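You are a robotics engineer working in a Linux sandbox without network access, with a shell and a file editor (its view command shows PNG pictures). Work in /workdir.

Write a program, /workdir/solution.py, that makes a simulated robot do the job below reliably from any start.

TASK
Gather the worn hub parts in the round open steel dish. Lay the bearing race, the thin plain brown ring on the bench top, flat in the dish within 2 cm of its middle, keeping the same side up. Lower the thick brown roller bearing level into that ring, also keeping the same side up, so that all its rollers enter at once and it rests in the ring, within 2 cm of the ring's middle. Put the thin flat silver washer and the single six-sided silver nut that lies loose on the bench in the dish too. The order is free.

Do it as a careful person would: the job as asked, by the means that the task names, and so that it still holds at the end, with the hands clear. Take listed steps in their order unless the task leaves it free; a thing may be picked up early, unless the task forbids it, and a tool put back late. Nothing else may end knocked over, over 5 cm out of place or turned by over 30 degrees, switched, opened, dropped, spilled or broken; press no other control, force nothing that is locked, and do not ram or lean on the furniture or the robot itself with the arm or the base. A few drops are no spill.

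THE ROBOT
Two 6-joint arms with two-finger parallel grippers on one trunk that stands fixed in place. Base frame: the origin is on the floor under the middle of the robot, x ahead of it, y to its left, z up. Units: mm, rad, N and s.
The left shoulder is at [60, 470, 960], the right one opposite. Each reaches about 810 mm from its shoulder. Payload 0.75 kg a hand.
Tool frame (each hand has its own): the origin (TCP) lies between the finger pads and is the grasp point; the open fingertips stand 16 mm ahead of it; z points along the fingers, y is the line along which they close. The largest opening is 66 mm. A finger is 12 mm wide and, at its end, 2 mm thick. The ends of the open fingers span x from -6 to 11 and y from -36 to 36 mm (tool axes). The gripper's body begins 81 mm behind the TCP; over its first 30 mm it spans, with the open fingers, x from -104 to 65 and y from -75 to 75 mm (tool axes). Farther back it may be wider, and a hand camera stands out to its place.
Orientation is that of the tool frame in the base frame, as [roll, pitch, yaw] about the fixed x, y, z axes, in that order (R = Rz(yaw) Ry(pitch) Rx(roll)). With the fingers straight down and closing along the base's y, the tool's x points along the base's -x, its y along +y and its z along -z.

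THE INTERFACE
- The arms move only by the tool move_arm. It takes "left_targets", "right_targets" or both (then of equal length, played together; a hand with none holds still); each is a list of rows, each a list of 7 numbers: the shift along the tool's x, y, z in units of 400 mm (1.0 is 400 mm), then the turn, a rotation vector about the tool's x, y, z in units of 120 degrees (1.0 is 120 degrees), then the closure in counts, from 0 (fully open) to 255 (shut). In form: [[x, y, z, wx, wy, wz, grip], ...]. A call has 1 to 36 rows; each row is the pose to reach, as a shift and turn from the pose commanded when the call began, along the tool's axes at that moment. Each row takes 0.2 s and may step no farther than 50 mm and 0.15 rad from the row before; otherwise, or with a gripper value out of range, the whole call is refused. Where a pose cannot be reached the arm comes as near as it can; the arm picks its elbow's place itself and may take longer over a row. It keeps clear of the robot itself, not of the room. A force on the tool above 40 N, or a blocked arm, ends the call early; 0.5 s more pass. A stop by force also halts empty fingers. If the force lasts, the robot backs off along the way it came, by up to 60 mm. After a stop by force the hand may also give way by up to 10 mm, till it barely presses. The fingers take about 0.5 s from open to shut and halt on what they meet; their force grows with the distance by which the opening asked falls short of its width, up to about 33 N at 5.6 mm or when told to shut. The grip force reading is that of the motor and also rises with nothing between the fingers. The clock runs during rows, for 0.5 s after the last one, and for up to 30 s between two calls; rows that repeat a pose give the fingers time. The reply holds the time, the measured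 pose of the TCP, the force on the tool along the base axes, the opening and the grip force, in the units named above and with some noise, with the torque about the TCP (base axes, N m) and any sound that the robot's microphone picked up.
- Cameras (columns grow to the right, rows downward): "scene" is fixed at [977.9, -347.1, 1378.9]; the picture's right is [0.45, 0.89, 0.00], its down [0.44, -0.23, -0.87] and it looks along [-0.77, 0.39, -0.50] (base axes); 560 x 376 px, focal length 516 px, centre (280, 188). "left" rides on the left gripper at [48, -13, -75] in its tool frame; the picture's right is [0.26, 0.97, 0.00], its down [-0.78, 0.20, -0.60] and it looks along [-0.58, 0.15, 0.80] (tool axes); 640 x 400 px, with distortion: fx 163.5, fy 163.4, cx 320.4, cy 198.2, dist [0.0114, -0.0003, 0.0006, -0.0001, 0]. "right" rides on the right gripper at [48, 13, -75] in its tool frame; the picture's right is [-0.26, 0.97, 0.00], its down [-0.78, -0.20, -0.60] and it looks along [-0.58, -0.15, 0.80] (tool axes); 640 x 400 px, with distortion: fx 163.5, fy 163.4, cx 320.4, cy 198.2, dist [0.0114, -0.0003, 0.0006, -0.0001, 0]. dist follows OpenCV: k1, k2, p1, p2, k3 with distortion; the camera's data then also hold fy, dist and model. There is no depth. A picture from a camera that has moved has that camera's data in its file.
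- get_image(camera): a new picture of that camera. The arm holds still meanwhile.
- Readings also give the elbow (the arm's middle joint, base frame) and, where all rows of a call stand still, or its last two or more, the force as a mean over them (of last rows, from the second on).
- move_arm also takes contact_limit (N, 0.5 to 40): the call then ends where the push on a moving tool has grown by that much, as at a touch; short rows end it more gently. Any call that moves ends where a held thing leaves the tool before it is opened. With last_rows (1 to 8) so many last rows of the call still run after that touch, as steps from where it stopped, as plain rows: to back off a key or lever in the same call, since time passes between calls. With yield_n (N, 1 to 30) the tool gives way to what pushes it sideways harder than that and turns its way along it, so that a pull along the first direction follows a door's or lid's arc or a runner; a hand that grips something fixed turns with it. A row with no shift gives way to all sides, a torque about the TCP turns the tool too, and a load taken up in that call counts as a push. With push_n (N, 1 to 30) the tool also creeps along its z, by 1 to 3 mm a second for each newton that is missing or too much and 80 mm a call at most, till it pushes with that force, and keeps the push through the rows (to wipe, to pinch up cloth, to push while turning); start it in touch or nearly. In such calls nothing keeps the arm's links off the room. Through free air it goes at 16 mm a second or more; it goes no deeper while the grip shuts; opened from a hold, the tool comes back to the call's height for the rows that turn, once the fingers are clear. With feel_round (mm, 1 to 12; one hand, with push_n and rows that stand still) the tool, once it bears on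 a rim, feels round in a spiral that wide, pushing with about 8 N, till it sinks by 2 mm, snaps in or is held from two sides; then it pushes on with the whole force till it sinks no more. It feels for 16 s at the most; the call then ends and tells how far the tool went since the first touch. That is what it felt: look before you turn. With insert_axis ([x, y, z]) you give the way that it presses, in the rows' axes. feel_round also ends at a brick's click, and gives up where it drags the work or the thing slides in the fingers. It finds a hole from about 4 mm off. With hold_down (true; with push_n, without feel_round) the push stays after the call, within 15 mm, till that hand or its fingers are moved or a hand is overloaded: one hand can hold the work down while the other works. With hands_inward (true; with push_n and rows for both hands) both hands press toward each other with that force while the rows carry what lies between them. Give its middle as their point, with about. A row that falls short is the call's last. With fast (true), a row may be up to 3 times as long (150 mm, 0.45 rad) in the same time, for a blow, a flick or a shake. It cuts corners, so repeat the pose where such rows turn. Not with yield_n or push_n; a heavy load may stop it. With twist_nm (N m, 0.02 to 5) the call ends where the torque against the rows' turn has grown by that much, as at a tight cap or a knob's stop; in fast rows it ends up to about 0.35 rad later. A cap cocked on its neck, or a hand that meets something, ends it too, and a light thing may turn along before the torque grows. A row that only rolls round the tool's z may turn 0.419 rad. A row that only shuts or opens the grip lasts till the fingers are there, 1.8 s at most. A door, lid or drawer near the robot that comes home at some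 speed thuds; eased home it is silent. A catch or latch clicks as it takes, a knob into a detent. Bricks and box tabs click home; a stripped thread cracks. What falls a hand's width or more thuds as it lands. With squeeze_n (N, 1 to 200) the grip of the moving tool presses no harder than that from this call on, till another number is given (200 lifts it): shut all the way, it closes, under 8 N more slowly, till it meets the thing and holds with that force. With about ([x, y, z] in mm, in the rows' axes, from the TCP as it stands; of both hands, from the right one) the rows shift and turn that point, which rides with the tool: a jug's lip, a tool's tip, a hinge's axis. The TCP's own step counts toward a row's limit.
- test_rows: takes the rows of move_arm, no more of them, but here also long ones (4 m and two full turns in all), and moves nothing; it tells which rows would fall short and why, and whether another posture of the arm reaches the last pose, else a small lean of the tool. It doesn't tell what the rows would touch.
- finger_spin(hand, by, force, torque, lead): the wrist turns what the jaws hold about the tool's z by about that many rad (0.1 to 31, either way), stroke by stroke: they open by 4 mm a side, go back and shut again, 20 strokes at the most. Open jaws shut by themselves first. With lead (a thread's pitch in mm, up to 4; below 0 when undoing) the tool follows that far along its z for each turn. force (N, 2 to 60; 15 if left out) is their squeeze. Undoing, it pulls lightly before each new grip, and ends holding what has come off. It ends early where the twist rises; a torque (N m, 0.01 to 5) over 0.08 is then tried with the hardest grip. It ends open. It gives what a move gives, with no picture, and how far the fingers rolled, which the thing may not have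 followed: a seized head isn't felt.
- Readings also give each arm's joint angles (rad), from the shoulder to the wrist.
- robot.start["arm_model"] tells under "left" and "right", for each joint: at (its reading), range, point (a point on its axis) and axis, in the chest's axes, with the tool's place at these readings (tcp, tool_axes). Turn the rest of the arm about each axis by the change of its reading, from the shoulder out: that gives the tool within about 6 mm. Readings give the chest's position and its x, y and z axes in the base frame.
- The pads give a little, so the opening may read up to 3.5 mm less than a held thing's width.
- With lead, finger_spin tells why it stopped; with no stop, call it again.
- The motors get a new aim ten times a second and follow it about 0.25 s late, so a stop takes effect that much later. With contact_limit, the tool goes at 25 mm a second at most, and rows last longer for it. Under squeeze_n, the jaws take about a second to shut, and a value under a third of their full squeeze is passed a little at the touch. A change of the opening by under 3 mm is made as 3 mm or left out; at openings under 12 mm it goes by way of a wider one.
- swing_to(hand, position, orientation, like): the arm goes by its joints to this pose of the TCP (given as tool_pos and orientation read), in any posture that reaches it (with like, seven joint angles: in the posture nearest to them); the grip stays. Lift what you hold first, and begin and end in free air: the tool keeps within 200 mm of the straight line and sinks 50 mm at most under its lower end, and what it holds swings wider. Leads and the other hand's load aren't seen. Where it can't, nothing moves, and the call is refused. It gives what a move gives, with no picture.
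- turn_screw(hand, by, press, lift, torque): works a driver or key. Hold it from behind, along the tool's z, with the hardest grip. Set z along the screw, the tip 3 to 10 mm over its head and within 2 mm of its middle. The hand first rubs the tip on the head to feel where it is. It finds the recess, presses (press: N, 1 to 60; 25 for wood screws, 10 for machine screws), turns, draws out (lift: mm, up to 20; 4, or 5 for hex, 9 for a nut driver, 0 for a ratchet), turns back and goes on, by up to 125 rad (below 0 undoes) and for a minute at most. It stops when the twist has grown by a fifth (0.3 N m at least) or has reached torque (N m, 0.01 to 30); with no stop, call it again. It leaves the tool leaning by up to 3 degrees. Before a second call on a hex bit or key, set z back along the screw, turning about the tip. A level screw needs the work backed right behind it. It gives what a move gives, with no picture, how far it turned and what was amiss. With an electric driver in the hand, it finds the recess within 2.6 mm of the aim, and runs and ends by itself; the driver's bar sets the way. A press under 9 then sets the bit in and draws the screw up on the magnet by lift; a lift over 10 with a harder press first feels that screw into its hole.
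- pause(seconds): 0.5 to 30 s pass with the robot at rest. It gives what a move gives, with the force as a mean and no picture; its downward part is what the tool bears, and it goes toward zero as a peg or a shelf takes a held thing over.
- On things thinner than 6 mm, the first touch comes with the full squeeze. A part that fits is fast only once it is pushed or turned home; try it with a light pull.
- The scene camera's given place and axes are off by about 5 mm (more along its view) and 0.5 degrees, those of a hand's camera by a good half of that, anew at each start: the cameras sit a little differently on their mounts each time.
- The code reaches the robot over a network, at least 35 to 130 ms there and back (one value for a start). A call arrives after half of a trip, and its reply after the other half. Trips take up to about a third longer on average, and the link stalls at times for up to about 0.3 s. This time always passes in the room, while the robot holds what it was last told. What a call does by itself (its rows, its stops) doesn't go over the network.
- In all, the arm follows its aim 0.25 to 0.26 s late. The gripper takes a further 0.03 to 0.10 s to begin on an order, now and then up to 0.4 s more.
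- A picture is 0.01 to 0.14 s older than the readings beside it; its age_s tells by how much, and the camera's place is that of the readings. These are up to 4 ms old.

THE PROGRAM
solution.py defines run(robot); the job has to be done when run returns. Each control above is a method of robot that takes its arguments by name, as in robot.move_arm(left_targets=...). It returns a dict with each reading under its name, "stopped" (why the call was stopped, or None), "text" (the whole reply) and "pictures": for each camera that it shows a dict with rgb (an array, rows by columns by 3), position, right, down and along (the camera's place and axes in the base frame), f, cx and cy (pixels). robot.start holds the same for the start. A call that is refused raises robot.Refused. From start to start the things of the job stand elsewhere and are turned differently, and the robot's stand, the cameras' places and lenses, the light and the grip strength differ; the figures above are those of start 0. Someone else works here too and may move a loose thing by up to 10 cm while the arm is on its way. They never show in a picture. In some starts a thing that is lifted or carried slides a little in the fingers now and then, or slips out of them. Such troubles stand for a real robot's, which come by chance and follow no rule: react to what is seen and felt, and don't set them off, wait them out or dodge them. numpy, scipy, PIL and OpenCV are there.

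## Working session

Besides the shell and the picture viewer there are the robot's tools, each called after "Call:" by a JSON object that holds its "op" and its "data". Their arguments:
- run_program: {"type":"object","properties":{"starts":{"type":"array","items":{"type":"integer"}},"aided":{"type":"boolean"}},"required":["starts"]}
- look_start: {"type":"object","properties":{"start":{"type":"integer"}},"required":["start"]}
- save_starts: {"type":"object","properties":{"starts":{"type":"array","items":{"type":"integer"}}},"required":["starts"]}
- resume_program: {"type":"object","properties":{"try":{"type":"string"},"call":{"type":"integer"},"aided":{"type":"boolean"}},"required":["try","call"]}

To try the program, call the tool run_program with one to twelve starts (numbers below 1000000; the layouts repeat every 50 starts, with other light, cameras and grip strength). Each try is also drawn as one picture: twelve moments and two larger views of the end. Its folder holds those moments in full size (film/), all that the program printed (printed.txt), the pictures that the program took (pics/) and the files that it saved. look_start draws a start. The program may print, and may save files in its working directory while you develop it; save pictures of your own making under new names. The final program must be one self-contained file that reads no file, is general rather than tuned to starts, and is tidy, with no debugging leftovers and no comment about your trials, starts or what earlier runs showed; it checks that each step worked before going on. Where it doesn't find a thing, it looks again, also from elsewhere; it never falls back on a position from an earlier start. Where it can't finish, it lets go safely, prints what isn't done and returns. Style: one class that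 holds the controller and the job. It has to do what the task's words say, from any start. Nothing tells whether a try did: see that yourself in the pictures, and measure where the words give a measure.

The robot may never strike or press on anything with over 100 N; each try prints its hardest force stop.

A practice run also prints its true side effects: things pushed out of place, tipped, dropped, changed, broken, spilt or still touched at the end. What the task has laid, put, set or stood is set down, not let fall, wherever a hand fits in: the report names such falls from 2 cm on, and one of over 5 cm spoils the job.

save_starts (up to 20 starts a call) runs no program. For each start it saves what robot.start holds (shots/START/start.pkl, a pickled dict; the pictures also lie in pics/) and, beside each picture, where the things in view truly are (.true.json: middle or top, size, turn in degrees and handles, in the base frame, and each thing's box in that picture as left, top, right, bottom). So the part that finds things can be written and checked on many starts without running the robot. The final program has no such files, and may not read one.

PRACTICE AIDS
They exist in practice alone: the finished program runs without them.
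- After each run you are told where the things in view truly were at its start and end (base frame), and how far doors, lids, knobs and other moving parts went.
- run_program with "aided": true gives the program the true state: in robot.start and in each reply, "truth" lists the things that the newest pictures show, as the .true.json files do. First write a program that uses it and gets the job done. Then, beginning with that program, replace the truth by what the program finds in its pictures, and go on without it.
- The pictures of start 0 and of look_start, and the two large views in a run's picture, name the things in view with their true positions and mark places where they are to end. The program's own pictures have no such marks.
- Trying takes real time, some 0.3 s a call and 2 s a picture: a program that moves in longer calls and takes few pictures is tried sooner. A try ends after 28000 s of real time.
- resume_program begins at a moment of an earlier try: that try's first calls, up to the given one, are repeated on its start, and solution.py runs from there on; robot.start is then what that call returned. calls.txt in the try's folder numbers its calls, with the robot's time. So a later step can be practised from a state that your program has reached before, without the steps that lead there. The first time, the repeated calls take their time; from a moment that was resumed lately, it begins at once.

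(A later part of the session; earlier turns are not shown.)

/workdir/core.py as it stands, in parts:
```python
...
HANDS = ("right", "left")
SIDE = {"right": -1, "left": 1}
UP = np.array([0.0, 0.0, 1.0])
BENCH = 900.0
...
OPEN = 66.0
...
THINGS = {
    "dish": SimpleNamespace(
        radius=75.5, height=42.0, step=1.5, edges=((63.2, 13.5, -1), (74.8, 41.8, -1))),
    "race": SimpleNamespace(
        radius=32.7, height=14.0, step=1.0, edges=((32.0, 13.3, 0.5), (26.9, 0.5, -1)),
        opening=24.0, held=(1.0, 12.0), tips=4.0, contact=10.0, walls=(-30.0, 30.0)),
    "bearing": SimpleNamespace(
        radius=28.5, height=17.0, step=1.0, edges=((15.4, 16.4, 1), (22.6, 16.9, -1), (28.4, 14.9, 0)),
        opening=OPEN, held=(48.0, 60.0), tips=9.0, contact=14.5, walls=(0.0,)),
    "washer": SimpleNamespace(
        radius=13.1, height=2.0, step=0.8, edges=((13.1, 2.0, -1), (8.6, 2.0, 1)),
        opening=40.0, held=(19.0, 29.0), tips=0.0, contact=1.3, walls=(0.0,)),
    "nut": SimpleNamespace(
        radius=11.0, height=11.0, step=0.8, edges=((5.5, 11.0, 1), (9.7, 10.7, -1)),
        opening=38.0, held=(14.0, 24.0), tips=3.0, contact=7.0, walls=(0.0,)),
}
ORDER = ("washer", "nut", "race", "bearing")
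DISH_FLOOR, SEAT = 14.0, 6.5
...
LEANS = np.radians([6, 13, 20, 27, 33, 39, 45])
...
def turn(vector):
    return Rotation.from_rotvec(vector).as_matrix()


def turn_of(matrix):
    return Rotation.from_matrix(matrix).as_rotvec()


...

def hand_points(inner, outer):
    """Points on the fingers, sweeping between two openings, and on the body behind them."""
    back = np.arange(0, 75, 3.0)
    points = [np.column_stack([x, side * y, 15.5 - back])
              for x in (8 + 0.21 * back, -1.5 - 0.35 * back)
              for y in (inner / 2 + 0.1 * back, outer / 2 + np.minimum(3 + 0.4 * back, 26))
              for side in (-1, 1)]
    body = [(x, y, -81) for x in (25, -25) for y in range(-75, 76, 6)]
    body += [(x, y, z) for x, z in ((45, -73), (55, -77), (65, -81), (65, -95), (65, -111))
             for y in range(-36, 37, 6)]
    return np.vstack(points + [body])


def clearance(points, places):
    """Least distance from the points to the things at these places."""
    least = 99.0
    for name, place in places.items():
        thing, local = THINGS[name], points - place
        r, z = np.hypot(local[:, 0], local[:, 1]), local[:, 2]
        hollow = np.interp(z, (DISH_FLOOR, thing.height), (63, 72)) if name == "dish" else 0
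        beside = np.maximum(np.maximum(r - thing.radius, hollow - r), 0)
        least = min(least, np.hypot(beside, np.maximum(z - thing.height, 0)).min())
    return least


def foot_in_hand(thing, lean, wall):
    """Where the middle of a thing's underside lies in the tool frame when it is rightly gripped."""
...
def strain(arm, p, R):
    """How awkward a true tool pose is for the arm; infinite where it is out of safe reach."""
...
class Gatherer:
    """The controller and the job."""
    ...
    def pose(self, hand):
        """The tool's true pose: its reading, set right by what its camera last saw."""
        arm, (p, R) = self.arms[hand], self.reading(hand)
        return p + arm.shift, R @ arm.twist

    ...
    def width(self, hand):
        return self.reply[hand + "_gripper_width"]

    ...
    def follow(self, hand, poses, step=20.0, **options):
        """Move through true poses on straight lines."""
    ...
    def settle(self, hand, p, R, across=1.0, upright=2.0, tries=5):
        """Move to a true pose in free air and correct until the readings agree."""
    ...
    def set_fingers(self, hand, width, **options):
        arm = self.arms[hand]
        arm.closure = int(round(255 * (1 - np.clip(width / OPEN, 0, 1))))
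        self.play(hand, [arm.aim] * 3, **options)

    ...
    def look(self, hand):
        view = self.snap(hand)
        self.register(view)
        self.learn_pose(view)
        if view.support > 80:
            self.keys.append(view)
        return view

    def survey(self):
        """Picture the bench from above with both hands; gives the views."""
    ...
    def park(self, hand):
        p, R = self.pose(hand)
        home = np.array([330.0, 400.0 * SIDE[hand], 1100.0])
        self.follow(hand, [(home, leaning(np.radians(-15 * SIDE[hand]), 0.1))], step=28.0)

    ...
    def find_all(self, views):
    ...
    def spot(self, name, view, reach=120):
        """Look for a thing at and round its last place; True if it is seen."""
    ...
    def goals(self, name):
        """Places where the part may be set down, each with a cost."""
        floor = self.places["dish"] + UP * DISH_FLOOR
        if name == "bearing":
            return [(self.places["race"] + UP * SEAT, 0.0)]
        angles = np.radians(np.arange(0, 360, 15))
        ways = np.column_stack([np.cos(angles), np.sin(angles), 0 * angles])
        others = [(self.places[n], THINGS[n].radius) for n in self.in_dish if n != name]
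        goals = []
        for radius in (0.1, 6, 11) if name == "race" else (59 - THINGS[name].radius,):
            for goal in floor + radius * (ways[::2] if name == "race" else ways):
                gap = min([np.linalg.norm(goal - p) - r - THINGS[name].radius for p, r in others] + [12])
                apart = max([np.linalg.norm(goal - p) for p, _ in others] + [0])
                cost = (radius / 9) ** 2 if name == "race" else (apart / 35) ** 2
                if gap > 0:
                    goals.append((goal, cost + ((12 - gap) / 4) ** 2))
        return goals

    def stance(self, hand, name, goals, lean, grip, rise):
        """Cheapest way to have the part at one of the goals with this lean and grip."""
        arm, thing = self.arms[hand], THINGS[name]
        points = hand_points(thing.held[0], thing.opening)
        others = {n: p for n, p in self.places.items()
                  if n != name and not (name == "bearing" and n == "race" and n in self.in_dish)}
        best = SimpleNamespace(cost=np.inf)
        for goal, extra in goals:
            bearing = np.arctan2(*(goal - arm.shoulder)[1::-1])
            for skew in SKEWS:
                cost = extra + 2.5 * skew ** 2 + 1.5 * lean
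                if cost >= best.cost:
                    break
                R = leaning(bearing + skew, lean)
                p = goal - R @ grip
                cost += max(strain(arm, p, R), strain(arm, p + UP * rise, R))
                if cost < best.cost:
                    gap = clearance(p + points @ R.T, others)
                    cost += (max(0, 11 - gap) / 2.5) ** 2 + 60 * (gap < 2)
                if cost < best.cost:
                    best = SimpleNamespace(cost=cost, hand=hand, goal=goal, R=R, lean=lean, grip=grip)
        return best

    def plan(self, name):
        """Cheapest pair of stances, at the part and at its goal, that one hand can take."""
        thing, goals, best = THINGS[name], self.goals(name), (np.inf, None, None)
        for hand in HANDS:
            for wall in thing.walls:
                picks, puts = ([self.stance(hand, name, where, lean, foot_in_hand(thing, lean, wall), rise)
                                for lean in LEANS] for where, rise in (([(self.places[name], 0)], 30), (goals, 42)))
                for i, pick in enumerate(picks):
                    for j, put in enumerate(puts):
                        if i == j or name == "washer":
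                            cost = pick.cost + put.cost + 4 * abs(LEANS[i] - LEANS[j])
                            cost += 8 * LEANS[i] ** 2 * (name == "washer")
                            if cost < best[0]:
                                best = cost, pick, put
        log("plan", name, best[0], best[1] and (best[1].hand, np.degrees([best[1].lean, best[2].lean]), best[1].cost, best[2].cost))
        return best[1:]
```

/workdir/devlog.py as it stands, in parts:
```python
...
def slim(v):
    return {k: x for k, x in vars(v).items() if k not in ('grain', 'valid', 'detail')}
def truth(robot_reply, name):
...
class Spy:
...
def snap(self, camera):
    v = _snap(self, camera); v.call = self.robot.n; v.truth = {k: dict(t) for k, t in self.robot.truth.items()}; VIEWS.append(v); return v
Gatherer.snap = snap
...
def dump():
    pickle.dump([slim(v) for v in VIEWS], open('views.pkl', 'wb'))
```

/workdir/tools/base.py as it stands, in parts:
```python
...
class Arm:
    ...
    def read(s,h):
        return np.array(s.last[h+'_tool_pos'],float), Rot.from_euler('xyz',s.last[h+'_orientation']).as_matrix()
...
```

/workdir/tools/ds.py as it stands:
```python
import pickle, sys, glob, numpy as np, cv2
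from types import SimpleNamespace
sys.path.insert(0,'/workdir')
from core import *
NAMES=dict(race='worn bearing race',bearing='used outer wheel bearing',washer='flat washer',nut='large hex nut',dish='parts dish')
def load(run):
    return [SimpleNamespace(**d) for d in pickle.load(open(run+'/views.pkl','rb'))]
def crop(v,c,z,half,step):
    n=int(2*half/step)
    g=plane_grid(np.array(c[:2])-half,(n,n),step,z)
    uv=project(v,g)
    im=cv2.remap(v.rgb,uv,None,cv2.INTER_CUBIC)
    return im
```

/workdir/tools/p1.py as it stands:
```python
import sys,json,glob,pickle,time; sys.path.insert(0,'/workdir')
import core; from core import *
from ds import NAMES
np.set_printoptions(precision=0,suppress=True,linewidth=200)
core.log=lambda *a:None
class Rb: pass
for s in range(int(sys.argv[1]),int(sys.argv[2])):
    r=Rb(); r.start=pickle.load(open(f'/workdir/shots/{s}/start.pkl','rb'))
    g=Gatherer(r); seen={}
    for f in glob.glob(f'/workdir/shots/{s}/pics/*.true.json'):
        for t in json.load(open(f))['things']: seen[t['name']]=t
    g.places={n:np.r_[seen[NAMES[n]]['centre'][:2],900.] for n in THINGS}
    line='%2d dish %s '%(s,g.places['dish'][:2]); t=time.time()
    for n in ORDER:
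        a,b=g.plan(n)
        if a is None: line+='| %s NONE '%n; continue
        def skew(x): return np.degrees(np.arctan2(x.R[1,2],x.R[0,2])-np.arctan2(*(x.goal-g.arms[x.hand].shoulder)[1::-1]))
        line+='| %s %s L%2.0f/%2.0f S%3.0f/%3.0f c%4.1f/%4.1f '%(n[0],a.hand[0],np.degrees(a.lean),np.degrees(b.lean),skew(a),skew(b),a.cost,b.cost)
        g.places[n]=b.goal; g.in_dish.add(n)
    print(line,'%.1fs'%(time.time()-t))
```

View /workdir/view/m.png

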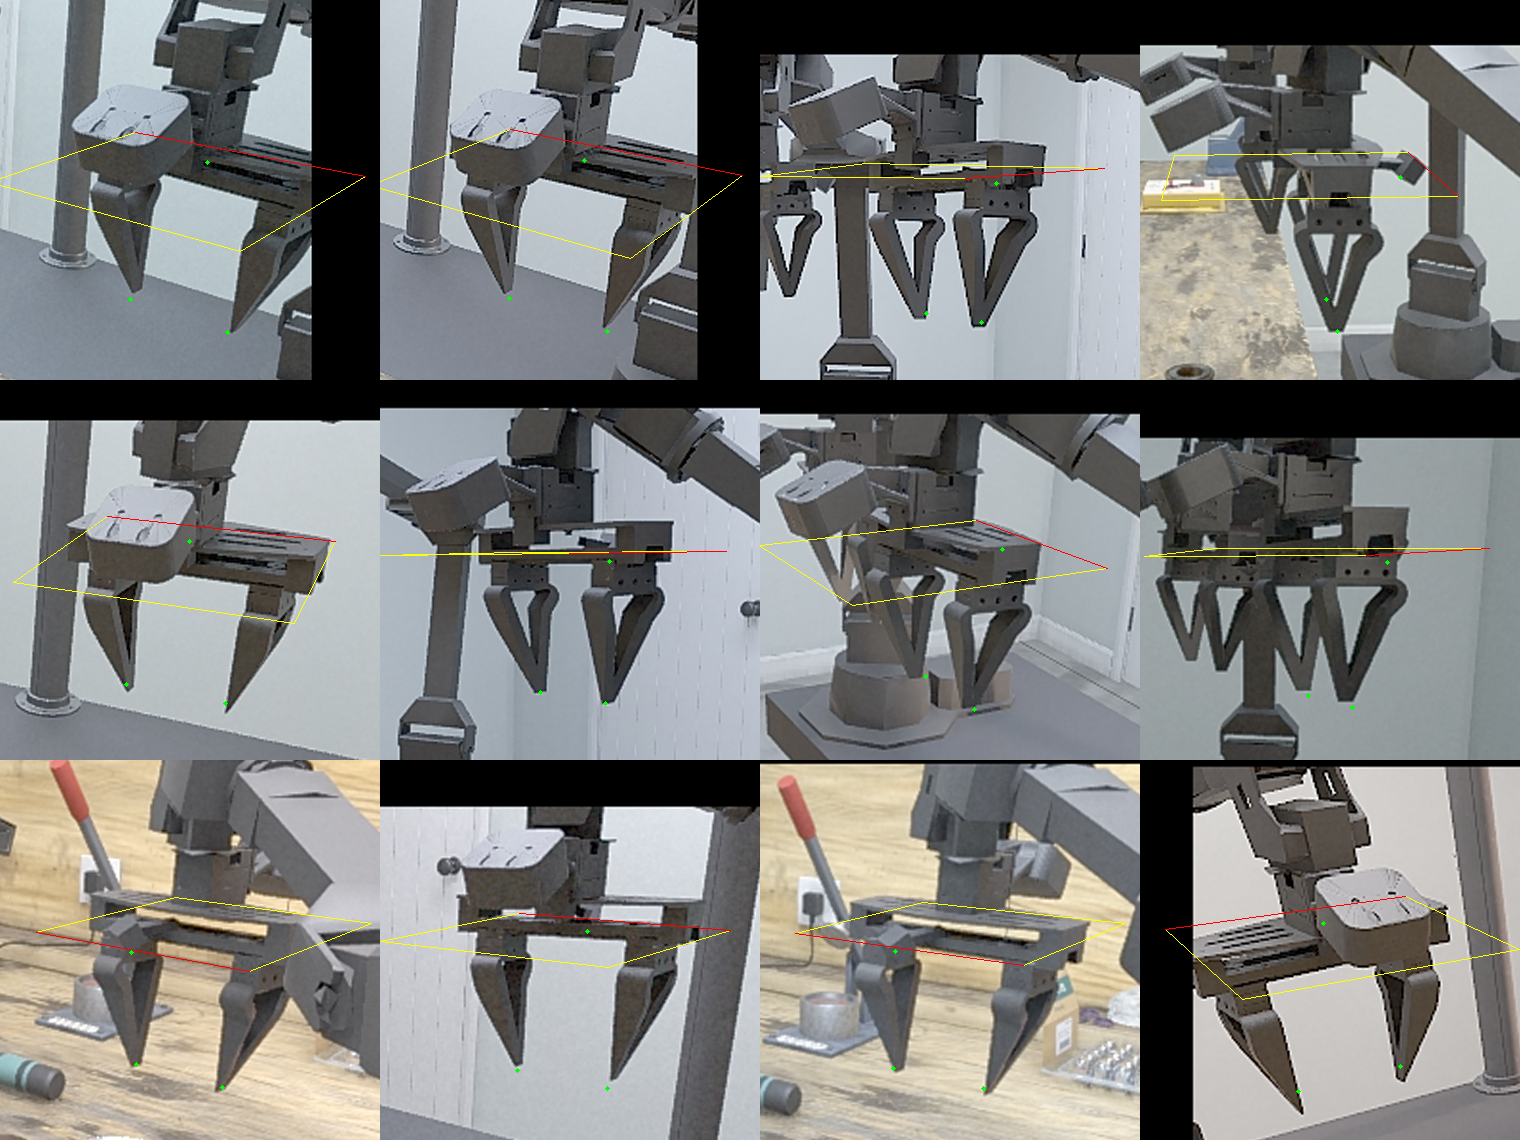

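```bash
cd /workdir && python3 - <<'EOF'
s=open('core.py').read()
a=s.index('def hand_points'); b=s.index('def clearance')
s=s[:a]+'''def hand_points(hand, inner, outer):
    """Points on the fingers, sweeping between two openings, and on the rail and the camera."""
    back = np.arange(0, 78, 3.0)
    points = [np.column_stack([x, side * y, 15.5 - back])
              for x in (8 + 0.21 * back, np.maximum(-1.5 - 0.35 * back, -23))
              for y in (inner / 2 + 0.1 * back, outer / 2 + np.minimum(3 + 0.4 * back, 26))
              for side in (-1, 1)]
    body = [(x, y, -81) for x in (24, -24) for y in range(-75, 76, 5)]
    body += [(x, -SIDE[hand] * y, z) for x, z in ((42, -80), (49, -75), (56, -69), (61, -75), (65, -82))
             for y in range(1, 27, 5)]
    return np.vstack(points + [body])


'''+s[b:]
s=s.replace('''        for radius in (0.1, 6, 11) if name == "race" else (59 - THINGS[name].radius,):
            for goal in floor + radius * (ways[::2] if name == "race" else ways):
                gap = min([np.linalg.norm(goal - p) - r - THINGS[name].radius for p, r in others] + [12])
                apart = max([np.linalg.norm(goal - p) for p, _ in others] + [0])
                cost = (radius / 9) ** 2 if name == "race" else (apart / 35) ** 2
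                if gap > 0:
                    goals.append((goal, cost + ((12 - gap) / 4) ** 2))
        return goals
''','''        size = THINGS[name].radius
        if name == "race":
            rings = [(radius, 0, (radius / 9) ** 2) for radius in (1, 6, 10, 13)]
        else:
            rings = [(59 - size - inset, lift, inset * 0.6 + lift * 0.8) for inset in (0, 3, 6) for lift in (0, 7)]
        for radius, lift, cost in rings:
            for goal in floor + radius * ways:
                gap = min([np.linalg.norm(goal - p) - r - size for p, r in others] + [10])
                apart = max([np.linalg.norm(goal - p) for p, _ in others] + [0]) * (name != "race")
                if gap > 0:
                    goals.append((goal + UP * lift, cost + (apart / 40) ** 2 + ((10 - gap) / 3.5) ** 2))
        return sorted(goals, key=lambda goal: goal[1])
''')
s=s.replace("def stance(self, hand, name, goals, lean, grip, rise):","def stance(self, hand, name, goals, lean, grip, rise, opening):")
s=s.replace("points = hand_points(thing.held[0], thing.opening)","points = hand_points(hand, thing.held[0], opening)")
s=s.replace('''foot_in_hand(thing, lean, wall), rise)
                                for lean in LEANS] for where, rise in (([(self.places[name], 0)], 30), (goals, 42)))''','''foot_in_hand(thing, lean, wall), rise, opening)
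                                for lean in LEANS] for where, rise, opening in (([(self.places[name], 0)], 30, thing.opening), (goals, 40, thing.release)))''')
s=s.replace("opening=24.0,","opening=24.0, release=13.0,").replace("opening=OPEN,","opening=OPEN, release=OPEN,").replace("opening=40.0,","opening=40.0, release=31.0,").replace("opening=38.0,","opening=38.0, release=27.0,")
s=s.replace("cost += (max(0, 11 - gap) / 2.5) ** 2 + 60 * (gap < 2)","cost += (max(0, 9 - gap) / 2) ** 2 + 60 * (gap < 2)")
s=s.replace('''max(strain(arm, p, R), strain(arm, p + UP * rise, R))''','''max(strain(arm, p, R), strain(arm, p + UP * rise, R))''')
open('core.py','w').write(s)
EOF
cd tools && sed -i "s/        g.places\[n\]=b.goal/        line+='r%2.0f+%1.0f '%(np.linalg.norm((b.goal-g.places['dish'])[:2]),b.goal[2]-914); g.places[n]=np.r_[b.goal[:2],914.]/" p1.py && python3 p1.py 0 30
```

```text
 0 dish [530.  -3.] | w r L13/45 S  0/  0 c 0.4/ 5.2 r46+0 | n l L45/45 S-20/  0 c 2.1/ 7.0 r48+0 | r r L33/33 S  0/-20 c 0.9/ 2.6 r10+0 | b l L39/39 S  0/  0 c 1.9/ 1.0 r10+6  3.6s
 1 dish [ 519. -144.] | w r L 6/27 S  0/-20 c 0.2/ 1.7 r46+0 | n r L27/27 S 20/ 40 c 1.3/ 3.6 r48+0 | r r L27/27 S 20/  0 c 1.3/ 2.0 r10+0 | b r L13/13 S -0/  0 c 0.3/ 0.3 r10+6  2.4s
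 2 dish [470. -67.] | w r L 6/27 S  0/ -0 c 0.2/ 1.2 r46+0 | n r L27/27 S-20/-40 c 1.4/ 5.1 r48+0 | r r L13/13 S  0/  0 c 0.3/ 1.6 r10+0 | b r L13/13 S  0/  0 c 0.3/ 0.3 r10+6  2.3s
 3 dish [478. -98.] | w r L13/20 S -0/ -0 c 0.5/ 2.2 r46+0 | n r L27/27 S-20/-40 c 1.3/ 4.2 r48+0 | r r L27/27 S  0/  0 c 0.7/ 1.9 r10+0 | b r L13/13 S  0/  0 c 0.3/ 0.3 r10+6  2.4s
 4 dish [583.  12.] | w l L 6/45 S  0/ 20 c 0.2/18.3 r43+7 | n l L33/33 S  0/-20 c 0.9/20.7 r42+7 | r l L45/45 S-40/ 20 c 2.4/ 4.9 r13+0 | b r L45/45 S-40/  0 c 2.4/ 3.0 r13+6  2.9s
 5 dish [457. -48.] | w r L20/27 S  0/  0 c 0.6/ 1.5 r46+0 | n r L27/27 S-20/ 40 c 1.1/ 5.2 r45+0 | r l L33/33 S 20/-20 c 1.2/ 2.9 r10+0 | b r L13/13 S -0/  0 c 0.3/ 0.5 r10+6  2.3s
 6 dish [ 488. -136.] | w r L 6/20 S  0/ 20 c 0.2/ 1.5 r46+0 | n r L20/20 S  0/-40 c 0.5/ 3.6 r48+0 | r r L20/20 S  0/  0 c 0.6/ 1.8 r10+0 | b r L 6/ 6 S  0/  0 c 0.2/ 0.2 r10+6  2.5s
 7 dish [460. -80.] | w r L 6/20 S  0/  0 c 0.2/ 1.5 r46+0 | n r L20/20 S  0/-40 c 0.5/ 5.0 r45+0 | r r L20/20 S  0/  0 c 0.5/ 1.8 r10+0 | b r L13/13 S  0/  0 c 0.3/ 0.3 r10+6  2.3s
 8 dish [460. 120.] | w l L 6/13 S  0/  0 c 0.2/ 1.6 r46+0 | n l L20/20 S  0/ 40 c 0.5/ 4.1 r48+0 | r l L 6/ 6 S  0/  0 c 0.2/ 1.4 r10+0 | b l L27/27 S  0/  0 c 0.7/ 0.7 r10+6  2.6s
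 9 dish [ 426. -183.] | w r L 6/ 6 S  0/ 20 c 0.2/ 1.0 r46+0 | n r L 6/ 6 S-20/-20 c 0.5/ 3.3 r48+0 | r r L20/20 S  0/  0 c 0.5/ 1.8 r10+0 | b r L 6/ 6 S 20/  0 c 0.5/ 0.2 r10+6  2.6s
10 dish [503. -70.] | w r L 6/33 S  0/  0 c 0.2/ 1.6 r46+0 | n r L39/39 S-40/-40 c 2.2/ 4.6 r48+0 | r r L33/33 S  0/  0 c 1.0/ 2.3 r10+0 | b r L20/20 S  0/  0 c 0.5/ 0.5 r10+6  3.1s
11 dish [479.  66.] | w l L13/27 S  0/  0 c 0.3/ 1.4 r46+0 | n l L33/33 S  0/ 40 c 0.9/ 4.4 r48+0 | r l L13/13 S  0/  0 c 0.3/ 1.6 r10+0 | b r L45/45 S-40/  0 c 2.4/ 1.7 r10+6  3.0s
12 dish [506. -90.] | w r L 6/ 6 S  0/ 20 c 0.2/ 3.3 r43+0 | n r L 6/ 6 S  0/-40 c 0.2/ 6.4 r45+0 | r r L20/20 S  0/  0 c 0.5/ 2.5 r10+0 | b r L20/20 S  0/  0 c 0.5/ 0.6 r10+6  2.9s
13 dish [ 467. -142.] | w r L 6/13 S  0/ 20 c 0.2/ 1.0 r46+0 | n r L13/13 S  0/-40 c 0.3/ 3.4 r48+0 | r r L27/27 S  0/  0 c 0.7/ 1.9 r10+0 | b r L 6/ 6 S  0/  0 c 0.2/ 0.2 r10+6  2.3s
14 dish [494. -47.] | w r L 6/33 S  0/  0 c 0.2/ 1.3 r46+0 | n r L39/39 S-40/-40 c 2.2/ 5.2 r48+0 | r l L39/39 S-20/ 20 c 1.6/ 2.7 r10+0 | b r L20/20 S  0/  0 c 0.5/ 0.6 r10+6  1.6s
15 dish [ 473. -134.] | w r L 6/13 S  0/ 20 c 0.2/ 1.4 r46+0 | n r L20/20 S  0/-40 c 0.5/ 3.4 r48+0 | r r L13/13 S  0/  0 c 0.3/ 1.6 r10+0 | b r L 6/ 6 S -0/  0 c 0.2/ 0.2 r10+6  1.4s
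16 dish [524.  51.] | w l L 6/39 S  0/  0 c 0.2/ 1.4 r46+0 | n l L33/33 S 20/  0 c 1.2/ 6.8 r42+0 | r l L27/27 S  0/ -0 c 1.0/ 2.3 r10+0 | b r L45/45 S-40/  0 c 2.4/ 2.8 r10+6  2.1s
17 dish [517. -39.] | w r L20/39 S  0/  0 c 0.5/ 1.3 r46+0 | n r L39/39 S-40/  0 c 2.2/ 6.4 r42+0 | r l L39/39 S-20/ 20 c 1.8/ 3.8 r10+0 | b r L27/27 S-20/  0 c 1.0/ 0.7 r10+6  3.7s
18 dish [ 484. -182.] | w r L 6/13 S  0/-20 c 0.2/ 1.4 r46+0 | n r L13/13 S  0/ 40 c 0.3/ 3.1 r48+0 | r r L27/27 S  0/  0 c 0.7/ 1.9 r10+0 | b r L 6/ 6 S -0/  0 c 0.2/ 0.2 r10+6  2.2s
19 dish [481. -83.] | w r L13/27 S  0/  0 c 0.3/ 1.6 r46+0 | n r L27/27 S-20/-40 c 1.1/ 4.6 r48+0 | r l L45/45 S-20/ 20 c 2.0/ 4.3 r13+0 | b r L13/13 S -0/  0 c 0.3/ 0.3 r13+6  2.9s
20 dish [ 473. -161.] | w r L 6/13 S  0/-20 c 0.2/ 1.0 r46+0 | n r L13/13 S  0/ 40 c 0.3/ 3.5 r48+0 | r r L27/27 S  0/  0 c 0.7/ 1.9 r10+0 | b r L 6/ 6 S  0/  0 c 0.2/ 0.2 r10+6  2.2s
21 dish [527. -70.] | w r L 6/39 S  0/ 20 c 0.2/ 1.6 r46+0 | n r L39/39 S-40/-20 c 2.2/ 4.1 r48+0 | r r L20/20 S  0/ 20 c 0.5/ 2.1 r10+0 | b r L27/27 S  0/  0 c 0.7/ 0.7 r10+6  3.1s
22 dish [ 524. -135.] | w r L 6/27 S  0/-20 c 0.2/ 1.6 r46+0 | n r L27/27 S-20/ 20 c 1.3/ 3.7 r48+0 | r r L13/13 S -0/  0 c 0.3/ 1.6 r10+0 | b r L13/13 S  0/  0 c 0.3/ 0.3 r10+6  2.7s
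23 dish [460. -80.] | w r L 6/20 S  0/  0 c 0.2/ 1.6 r46+0 | n r L20/20 S  0/-40 c 0.5/ 5.1 r45+0 | r r L20/20 S-20/ -0 c 1.2/ 1.8 r10+0 | b r L13/13 S  0/  0 c 0.3/ 0.3 r10+6  2.4s
24 dish [489.  64.] | w l L 6/ 6 S  0/  0 c 0.2/ 3.2 r43+0 | n l L33/33 S 20/  0 c 1.2/ 6.3 r48+0 | r l L20/20 S  0/ -0 c 0.5/ 7.7 r13+0 | b r L45/45 S-40/-20 c 2.4/ 2.0 r13+6  2.4s
25 dish [560.  20.] | w l L 6/45 S  0/  0 c 0.2/ 7.0 r46+0 | n l L39/39 S-20/ 20 c 1.3/11.5 r42+0 | r l L33/33 S-20/ 20 c 1.2/ 4.2 r10+0 | b r L45/45 S-40/  0 c 2.4/ 1.5 r10+6  3.4s
26 dish [ 444. -131.] | w r L 6/13 S  0/  0 c 0.2/ 1.3 r46+0 | n r L13/13 S  0/-40 c 0.3/ 4.0 r48+0 | r r L13/13 S  0/  0 c 0.3/ 1.6 r10+0 | b r L 6/ 6 S  0/  0 c 0.2/ 0.2 r10+6  2.1s
27 dish [436. -40.] | w r L 6/ 6 S  0/-20 c 0.2/ 3.0 r43+0 | n r L 6/ 6 S  0/ 40 c 0.2/ 5.7 r45+0 | r r L33/33 S  0/  0 c 0.9/ 2.9 r10+0 | b r L20/20 S  0/  0 c 0.5/ 0.5 r10+6  2.2s
28 dish [469.  28.] | w l L 6/33 S  0/  0 c 0.2/ 1.4 r46+0 | n l L39/39 S-40/-40 c 2.2/ 4.9 r48+0 | r l L20/20 S  0/  0 c 0.5/ 1.8 r10+0 | b r L33/33 S 20/ -0 c 2.0/ 0.9 r10+6  2.6s
29 dish [ 445. -143.] | w r L 6/ 6 S  0/ 20 c 0.2/ 1.7 r46+0 | n r L13/13 S  0/-40 c 0.3/ 3.2 r48+0 | r r L20/20 S 20/  0 c 0.9/ 1.8 r10+0 | b r L 6/ 6 S  0/ -0 c 0.2/ 0.2 r10+6  2.6s
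```

```bash
cd /workdir && cat >> core.py <<'EOF'

    # ---- the job ----

    def travel(self, hand, p, R):
        if self.active not in (None, hand):
            self.park(self.active)
        self.active = hand
        self.follow(hand, [(p, R)], step=25.0)

    def back_off(self, hand):
        p, R = self.pose(hand)
        self.follow(hand, [(p + UP * 36, R), (p + UP * 50 - 60 * R[:, 2], R)], step=12.0)

    def pick(self, name):
        thing = THINGS[name]
        for _ in range(4):
            pick, put = self.plan(name)
            hand, R, planned = pick.hand, pick.R, self.places[name]
            self.travel(hand, planned - R @ pick.grip + UP * 30 - 60 * R[:, 2], R)
            view = self.look(hand); view.tag = name + " hover"
            self.spot("dish", view)
            if not self.spot(name, view) or np.linalg.norm(self.places[name] - planned) > 12:
                continue
            self.settle(hand, self.places[name] - R @ pick.grip + UP * 28, R, 2.5, 5)
            view = self.look(hand); view.tag = name + " near"
            if not self.spot(name, view) or np.linalg.norm(self.places[name] - planned) > 12:
                self.back_off(hand)
                continue
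            self.set_fingers(hand, thing.opening)
            p = self.places[name] - R @ pick.grip
            self.settle(hand, p + UP * 4 * (name == "washer"), R, 1.5, 1.8)
            view = self.look(hand); view.tag = name + " at"
            self.spot(name, view, 9)
            if name == "washer":
                self.follow(hand, [(p - UP * 4, R)], step=3.0, free=False)
            self.set_fingers(hand, 0)
            log("closed", self.width(hand), self.reply[hand + "_grip_force"], self.pose(hand)[0] - p)
            now, axes = self.pose(hand)
            pick.held = axes.T @ (self.places[name] - now)
            view = self.look(hand); view.tag = name + " closed"
            self.follow(hand, [(p + UP * 30, R)], step=10.0)
            view = self.look(hand); view.tag = name + " lifted"
            log("held", pick.held, pick.grip, self.width(hand))
            if thing.held[0] < self.width(hand) < thing.held[1]:
                return pick, put
            self.set_fingers(hand, OPEN)
            self.back_off(hand)
        return None, None

    def put(self, name, pick, put):
        thing, hand = THINGS[name], pick.hand
        p0, R0 = self.pose(hand)
        R, grip = put.R, pick.grip
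        over = np.r_[put.goal[:2], BENCH + 56] - R @ grip
        far = np.linalg.norm((over - p0)[:2])
        share = max(0.0, 1 - (190 + thing.radius) / far)
        between = np.r_[p0[:2] + share * (over - p0)[:2], over[2]], R0 @ turn(share * turn_of(R0.T @ R))
        self.follow(hand, [between, (over, R)], step=15.0)
        view = self.look(hand); view.tag = name + " over"
        before = self.places["dish"]
        self.spot("dish", view)
        for other in self.in_dish:
            self.places[other] = self.places[other] + self.places["dish"] - before
            self.spot(other, view, 9)
        goal = put.goal + self.places["dish"] - before if name != "bearing" else self.places["race"] + UP * SEAT
        p = goal - R @ grip
        self.settle(hand, np.r_[p[:2], over[2]], R, 3, 6)
        self.settle(hand, p + UP * (14 if name == "bearing" else 8), R, 1.5, 3)
        view = self.look(hand); view.tag = name + " low"
        self.spot("dish", view, 9)
        self.follow(hand, [(p - UP * 2, R)], step=4.0, free=False)
        view = self.look(hand); view.tag = name + " down"
        self.set_fingers(hand, thing.release)
        self.back_off(hand)
        self.set_fingers(hand, OPEN)
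        self.in_dish.add(name)
        self.places[name] = np.r_[goal[:2], BENCH + DISH_FLOOR + SEAT * (name == "bearing")]
        log("goal", goal)
        view = self.look(hand); view.tag = name + " done"
        for other in ["dish", *self.in_dish]:
            self.spot(other, view, 30)

    def run(self):
        self.find_all(self.survey())
        for name in ORDER:
            pick, put = self.pick(name)
            if pick:
                self.put(name, pick, put)
        self.park(self.active)
EOF
python3 - <<'EOF'
s=open('/workdir/devlog.py').read()
s=s.replace("('grain', 'valid', 'detail')","('grain', 'valid', 'detail', 'tones')")
s=s.replace("v.call = self.robot.n;","v.call = self.robot.n; v.tag = ''; v.mounts = {h: self.arms[h].mount for h in HANDS}; v.places = dict(self.places);")
s+='''
def log(*a):
    print('      ', *[('%.2f' % x if isinstance(x, (float, np.floating)) else x) for x in a])
def run(robot):
    import builtins, traceback; out = open('out.txt', 'w'); _p = builtins.print; builtins.print = lambda *a, **k: _p(*a, file=out, flush=True)
    g = Gatherer(Spy(robot))
    try:
        g.run()
    except Exception:
        _p(traceback.format_exc()); print(traceback.format_exc())
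    finally:
        dump(); builtins.print = _p
'''
open('/workdir/devlog.py','w').write(s)
EOF
cat core.py devlog.py > solution.py && python3 -c "import solution"
```

```text
(no output)
```

Call:
{"op": "run_program", "data": {"starts": [1,2,9], "aided": true}}

```text
start 1: the program ran to its end; ended at 195 s after 112 calls; force stops 0; side effects: none; picture: runs/009_start1/film.png
truly, at the start (base frame, mm): worn bearing race middle [498.0, 2.0, 907.0], turned 44.0 degrees; dish top [519.0, -144.0, 914.0], turned -175.0 degrees; used outer wheel bearing middle [471.0, -275.0, 908.0], turned -37.0 degrees; flat washer middle [384.0, -27.0, 901.0], turned -93.0 degrees; parts dish middle [519.0, -144.0, 921.0], turned -175.0 degrees; large hex nut middle [370.0, -200.0, 905.0], turned -90.0 degrees; hand ratchet middle [550.0, 218.0, 910.0], turned -90.0 degrees; grease brush middle [398.0, 363.0, 904.0], turned -89.0 degrees; battery pack middle [680.0, 99.0, 921.0], turned 97.0 degrees
truly, at the end (base frame, mm): worn bearing race middle [520.0, -142.0, 921.0], turned 42.0 degrees; dish top [519.0, -144.0, 914.0], turned -175.0 degrees; used outer wheel bearing middle [520.0, -142.0, 926.0], turned -26.0 degrees; parts dish middle [519.0, -144.0, 921.0], turned -175.0 degrees; large hex nut middle [532.0, -96.0, 919.0], turned -73.0 degrees; red shop rag middle [430.0, 529.0, 903.0], its own corners [[311.0, 644.0, 901.0], [316.0, 417.0, 901.0], [549.0, 418.0, 901.0], [550.0, 644.0, 901.0]], 97% lying open; hand ratchet drive square middle [550.0, 310.0, 921.0], turned to -0.0 degrees (shut 0.0, open 360.0); hand ratchet reverse lever middle [546.0, 281.0, 919.0], turned to -30.0 degrees (shut -30.0, open 30.0); hand ratchet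 middle [550.0, 218.0, 910.0], turned -90.0 degrees; hub dust cap middle [610.0, 530.0, 920.0], turned -90.0 degrees; short socket middle [641.0, -496.0, 918.0], turned -103.0 degrees; short socket middle [633.0, -524.0, 918.0], turned -105.0 degrees; short socket middle [604.0, -616.0, 917.0], turned -107.0 degrees; cordless ratchet drive square middle [680.0, 350.0, 931.0], turned to 0.0 degrees (shut 0.0, open 360.0); socket tray middle [654.0, -518.0, 919.0], turned -105.0 degrees; cordless ratchet reverse lever middle [676.0, 319.0, 929.0], turned to -30.0 degrees (shut -30.0, open 30.0)
truly, parts that move: hand ratchet reverse lever turns from -30 (shut) to 30 (open) degrees: -30 at the start, -30 to -30 on the way, -30 at the end; hand ratchet drive square turns from 0 (shut) to 360 (open) degrees: -0 at the start, -0 to -0 on the way, -0 at the end; cordless ratchet trigger slides from 0 (shut) to 4 (open) mm: -0 at the start, -0 to -0 on the way, -0 at the end; cordless ratchet reverse lever turns from -30 (shut) to 30 (open) degrees: -30 at the start, -30 to -30 on the way, -30 at the end; cordless ratchet drive square turns from 0 (shut) to 360 (open) degrees: 0 at the start, 0 to 0 on the way, 0 at the end; universal joint head turns from -28 (shut) to 28 (open) degrees: 13 at the start, 13 to 13 on the way, 13 at the end

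start 2: the program ran to its end; ended at 197 s after 109 calls; force stops 0; side effects: none; picture: runs/009_start2/film.png
truly, at the start (base frame, mm): worn bearing race middle [306.0, -47.0, 907.0], turned -133.0 degrees; dish top [470.0, -67.0, 914.0], turned -98.0 degrees; used outer wheel bearing middle [368.0, -375.0, 908.0], turned 6.0 degrees; flat washer middle [272.0, -154.0, 901.0], turned 35.0 degrees; parts dish middle [470.0, -67.0, 921.0], turned -98.0 degrees; large hex nut middle [320.0, -200.0, 905.0], turned -90.0 degrees; red shop rag middle [380.0, 529.0, 903.0], its own corners [[261.0, 644.0, 901.0], [266.0, 417.0, 901.0], [499.0, 418.0, 901.0], [500.0, 644.0, 901.0]], 97% lying open; grease brush middle [349.0, 363.0, 904.0], turned -89.0 degrees; hub dust cap middle [560.0, 530.0, 920.0], turned -90.0 degrees; hand ratchet reverse lever middle [496.0, 281.0, 919.0], turned to -30.0 degrees (shut -30.0, open 30.0); hub dust cap middle [580.0, 620.0, 920.0], turned -90.0 degrees; cordless ratchet drive square middle [630.0, 350.0, 931.0], turned to 0.0 degrees (shut 0.0, open 360.0); short socket middle [591.0, -496.0, 918.0], turned -103.0 degrees; hand ratchet middle [500.0, 218.0, 910.0], turned -90.0 degrees; short socket middle [583.0, -524.0, 918.0], turned -105.0 degrees; short socket middle [574.0, -550.0, 918.0], turned -109.0 degrees
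truly, at the end (base frame, mm): worn bearing race middle [465.0, -72.0, 921.0], turned -150.0 degrees; dish top [470.0, -67.0, 914.0], turned -98.0 degrees; used outer wheel bearing middle [465.0, -72.0, 926.0], turned 33.0 degrees; parts dish middle [470.0, -67.0, 921.0], turned -98.0 degrees; large hex nut middle [519.0, -65.0, 919.0], turned -155.0 degrees; grease brush middle [349.0, 363.0, 904.0], turned -89.0 degrees; red shop rag middle [380.0, 529.0, 903.0], its own corners [[261.0, 644.0, 901.0], [266.0, 417.0, 901.0], [499.0, 418.0, 901.0], [500.0, 644.0, 901.0]], 97% lying open; hand ratchet drive square middle [500.0, 310.0, 921.0], turned to -0.0 degrees (shut 0.0, open 360.0); hand ratchet reverse lever middle [496.0, 281.0, 919.0], turned to -30.0 degrees (shut -30.0, open 30.0); hand ratchet middle [500.0, 218.0, 910.0], turned -90.0 degrees; hub dust cap middle [560.0, 530.0, 920.0], turned -90.0 degrees; short socket middle [591.0, -496.0, 918.0], turned -103.0 degrees; short socket middle [583.0, -524.0, 918.0], turned -105.0 degrees; cordless ratchet drive square middle [630.0, 350.0, 931.0], turned to 0.0 degrees (shut 0.0, open 360.0); short socket middle [560.0, -595.0, 917.0], turned -139.0 degrees; cordless ratchet reverse lever middle [626.0, 319.0, 929.0], turned to -30.0 degrees (shut -30.0, open 30.0)
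truly, parts that move: hand ratchet reverse lever turns from -30 (shut) to 30 (open) degrees: -30 at the start, -30 to -30 on the way, -30 at the end; cordless ratchet drive square turns from 0 (shut) to 360 (open) degrees: 0 at the start, 0 to 0 on the way, 0 at the end; cordless ratchet trigger slides from 0 (shut) to 4 (open) mm: -0 at the start, -0 to -0 on the way, -0 at the end; hand ratchet drive square turns from 0 (shut) to 360 (open) degrees: -0 at the start, -0 to -0 on the way, -0 at the end; cordless ratchet reverse lever turns from -30 (shut) to 30 (open) degrees: -30 at the start, -30 to -30 on the way, -30 at the end

start 9: the program ran to its end; ended at 229 s after 126 calls; force stops 0; side effects: old race doesn't lie flat; large hex nut was let fall 4 cm into its place; picture: runs/009_start9/film.png
truly, at the start (base frame, mm): worn bearing race middle [472.0, -30.0, 907.0], turned -123.0 degrees; dish top [426.0, -183.0, 914.0], turned 177.0 degrees; used outer wheel bearing middle [444.0, -315.0, 908.0], turned -64.0 degrees; flat washer middle [268.0, -96.0, 901.0], turned -47.0 degrees; parts dish middle [426.0, -183.0, 921.0], turned 177.0 degrees; large hex nut middle [320.0, -200.0, 905.0], turned -90.0 degrees; red shop rag middle [380.0, 529.0, 903.0], its own corners [[261.0, 644.0, 901.0], [266.0, 417.0, 901.0], [499.0, 418.0, 901.0], [500.0, 644.0, 901.0]], 97% lying open; grease brush middle [349.0, 363.0, 904.0], turned -89.0 degrees; hub dust cap middle [560.0, 530.0, 920.0], turned -90.0 degrees; hand ratchet drive square middle [500.0, 310.0, 921.0], turned to -0.0 degrees (shut 0.0, open 360.0); hand ratchet reverse lever middle [496.0, 281.0, 919.0], turned to -30.0 degrees (shut -30.0, open 30.0); hub dust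 cap middle [580.0, 620.0, 920.0], turned -90.0 degrees; cordless ratchet drive square middle [630.0, 350.0, 931.0], turned to 0.0 degrees (shut 0.0, open 360.0); short socket middle [591.0, -496.0, 918.0], turned -103.0 degrees; short socket middle [583.0, -524.0, 918.0], turned -105.0 degrees; short socket middle [574.0, -550.0, 918.0], turned -109.0 degrees
truly, at the end (base frame, mm): worn bearing race middle [423.0, -188.0, 927.0], turned -125.0 degrees; dish top [426.0, -183.0, 914.0], turned 177.0 degrees; used outer wheel bearing middle [425.0, -187.0, 932.0], turned -69.0 degrees; flat washer middle [451.0, -143.0, 915.0], turned -45.0 degrees; parts dish middle [426.0, -183.0, 921.0], turned 177.0 degrees; large hex nut middle [384.0, -194.0, 919.0], turned -92.0 degrees; grease brush middle [349.0, 363.0, 904.0], turned -89.0 degrees; red shop rag middle [380.0, 529.0, 903.0], its own corners [[261.0, 644.0, 901.0], [266.0, 417.0, 901.0], [499.0, 418.0, 901.0], [500.0, 644.0, 901.0]], 97% lying open; hand ratchet drive square middle [500.0, 310.0, 921.0], turned to -0.0 degrees (shut 0.0, open 360.0); hand ratchet reverse lever middle [496.0, 281.0, 919.0], turned to -30.0 degrees (shut -30.0, open 30.0); hand ratchet middle [500.0, 218.0, 910.0], turned -90.0 degrees; hub dust cap middle [560.0, 530.0, 920.0], turned -90.0 degrees; short socket middle [591.0, -496.0, 918.0], turned -103.0 degrees; short socket middle [583.0, -524.0, 918.0], turned -105.0 degrees; short socket middle [574.0, -550.0, 918.0], turned -109.0 degrees; short socket middle [568.0, -574.0, 918.0], turned -35.0 degrees
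truly, parts that move: hand ratchet drive square turns from 0 (shut) to 360 (open) degrees: -0 at the start, -0 to -0 on the way, -0 at the end; hand ratchet reverse lever turns from -30 (shut) to 30 (open) degrees: -30 at the start, -30 to -30 on the way, -30 at the end; cordless ratchet drive square turns from 0 (shut) to 360 (open) degrees: 0 at the start, 0 to 0 on the way, 0 at the end; cordless ratchet trigger slides from 0 (shut) to 4 (open) mm: -0 at the start, -0 to -0 on the way, -0 at the end; cordless ratchet reverse lever turns from -30 (shut) to 30 (open) degrees: -30 at the start, -30 to -30 on the way, -30 at the end
```

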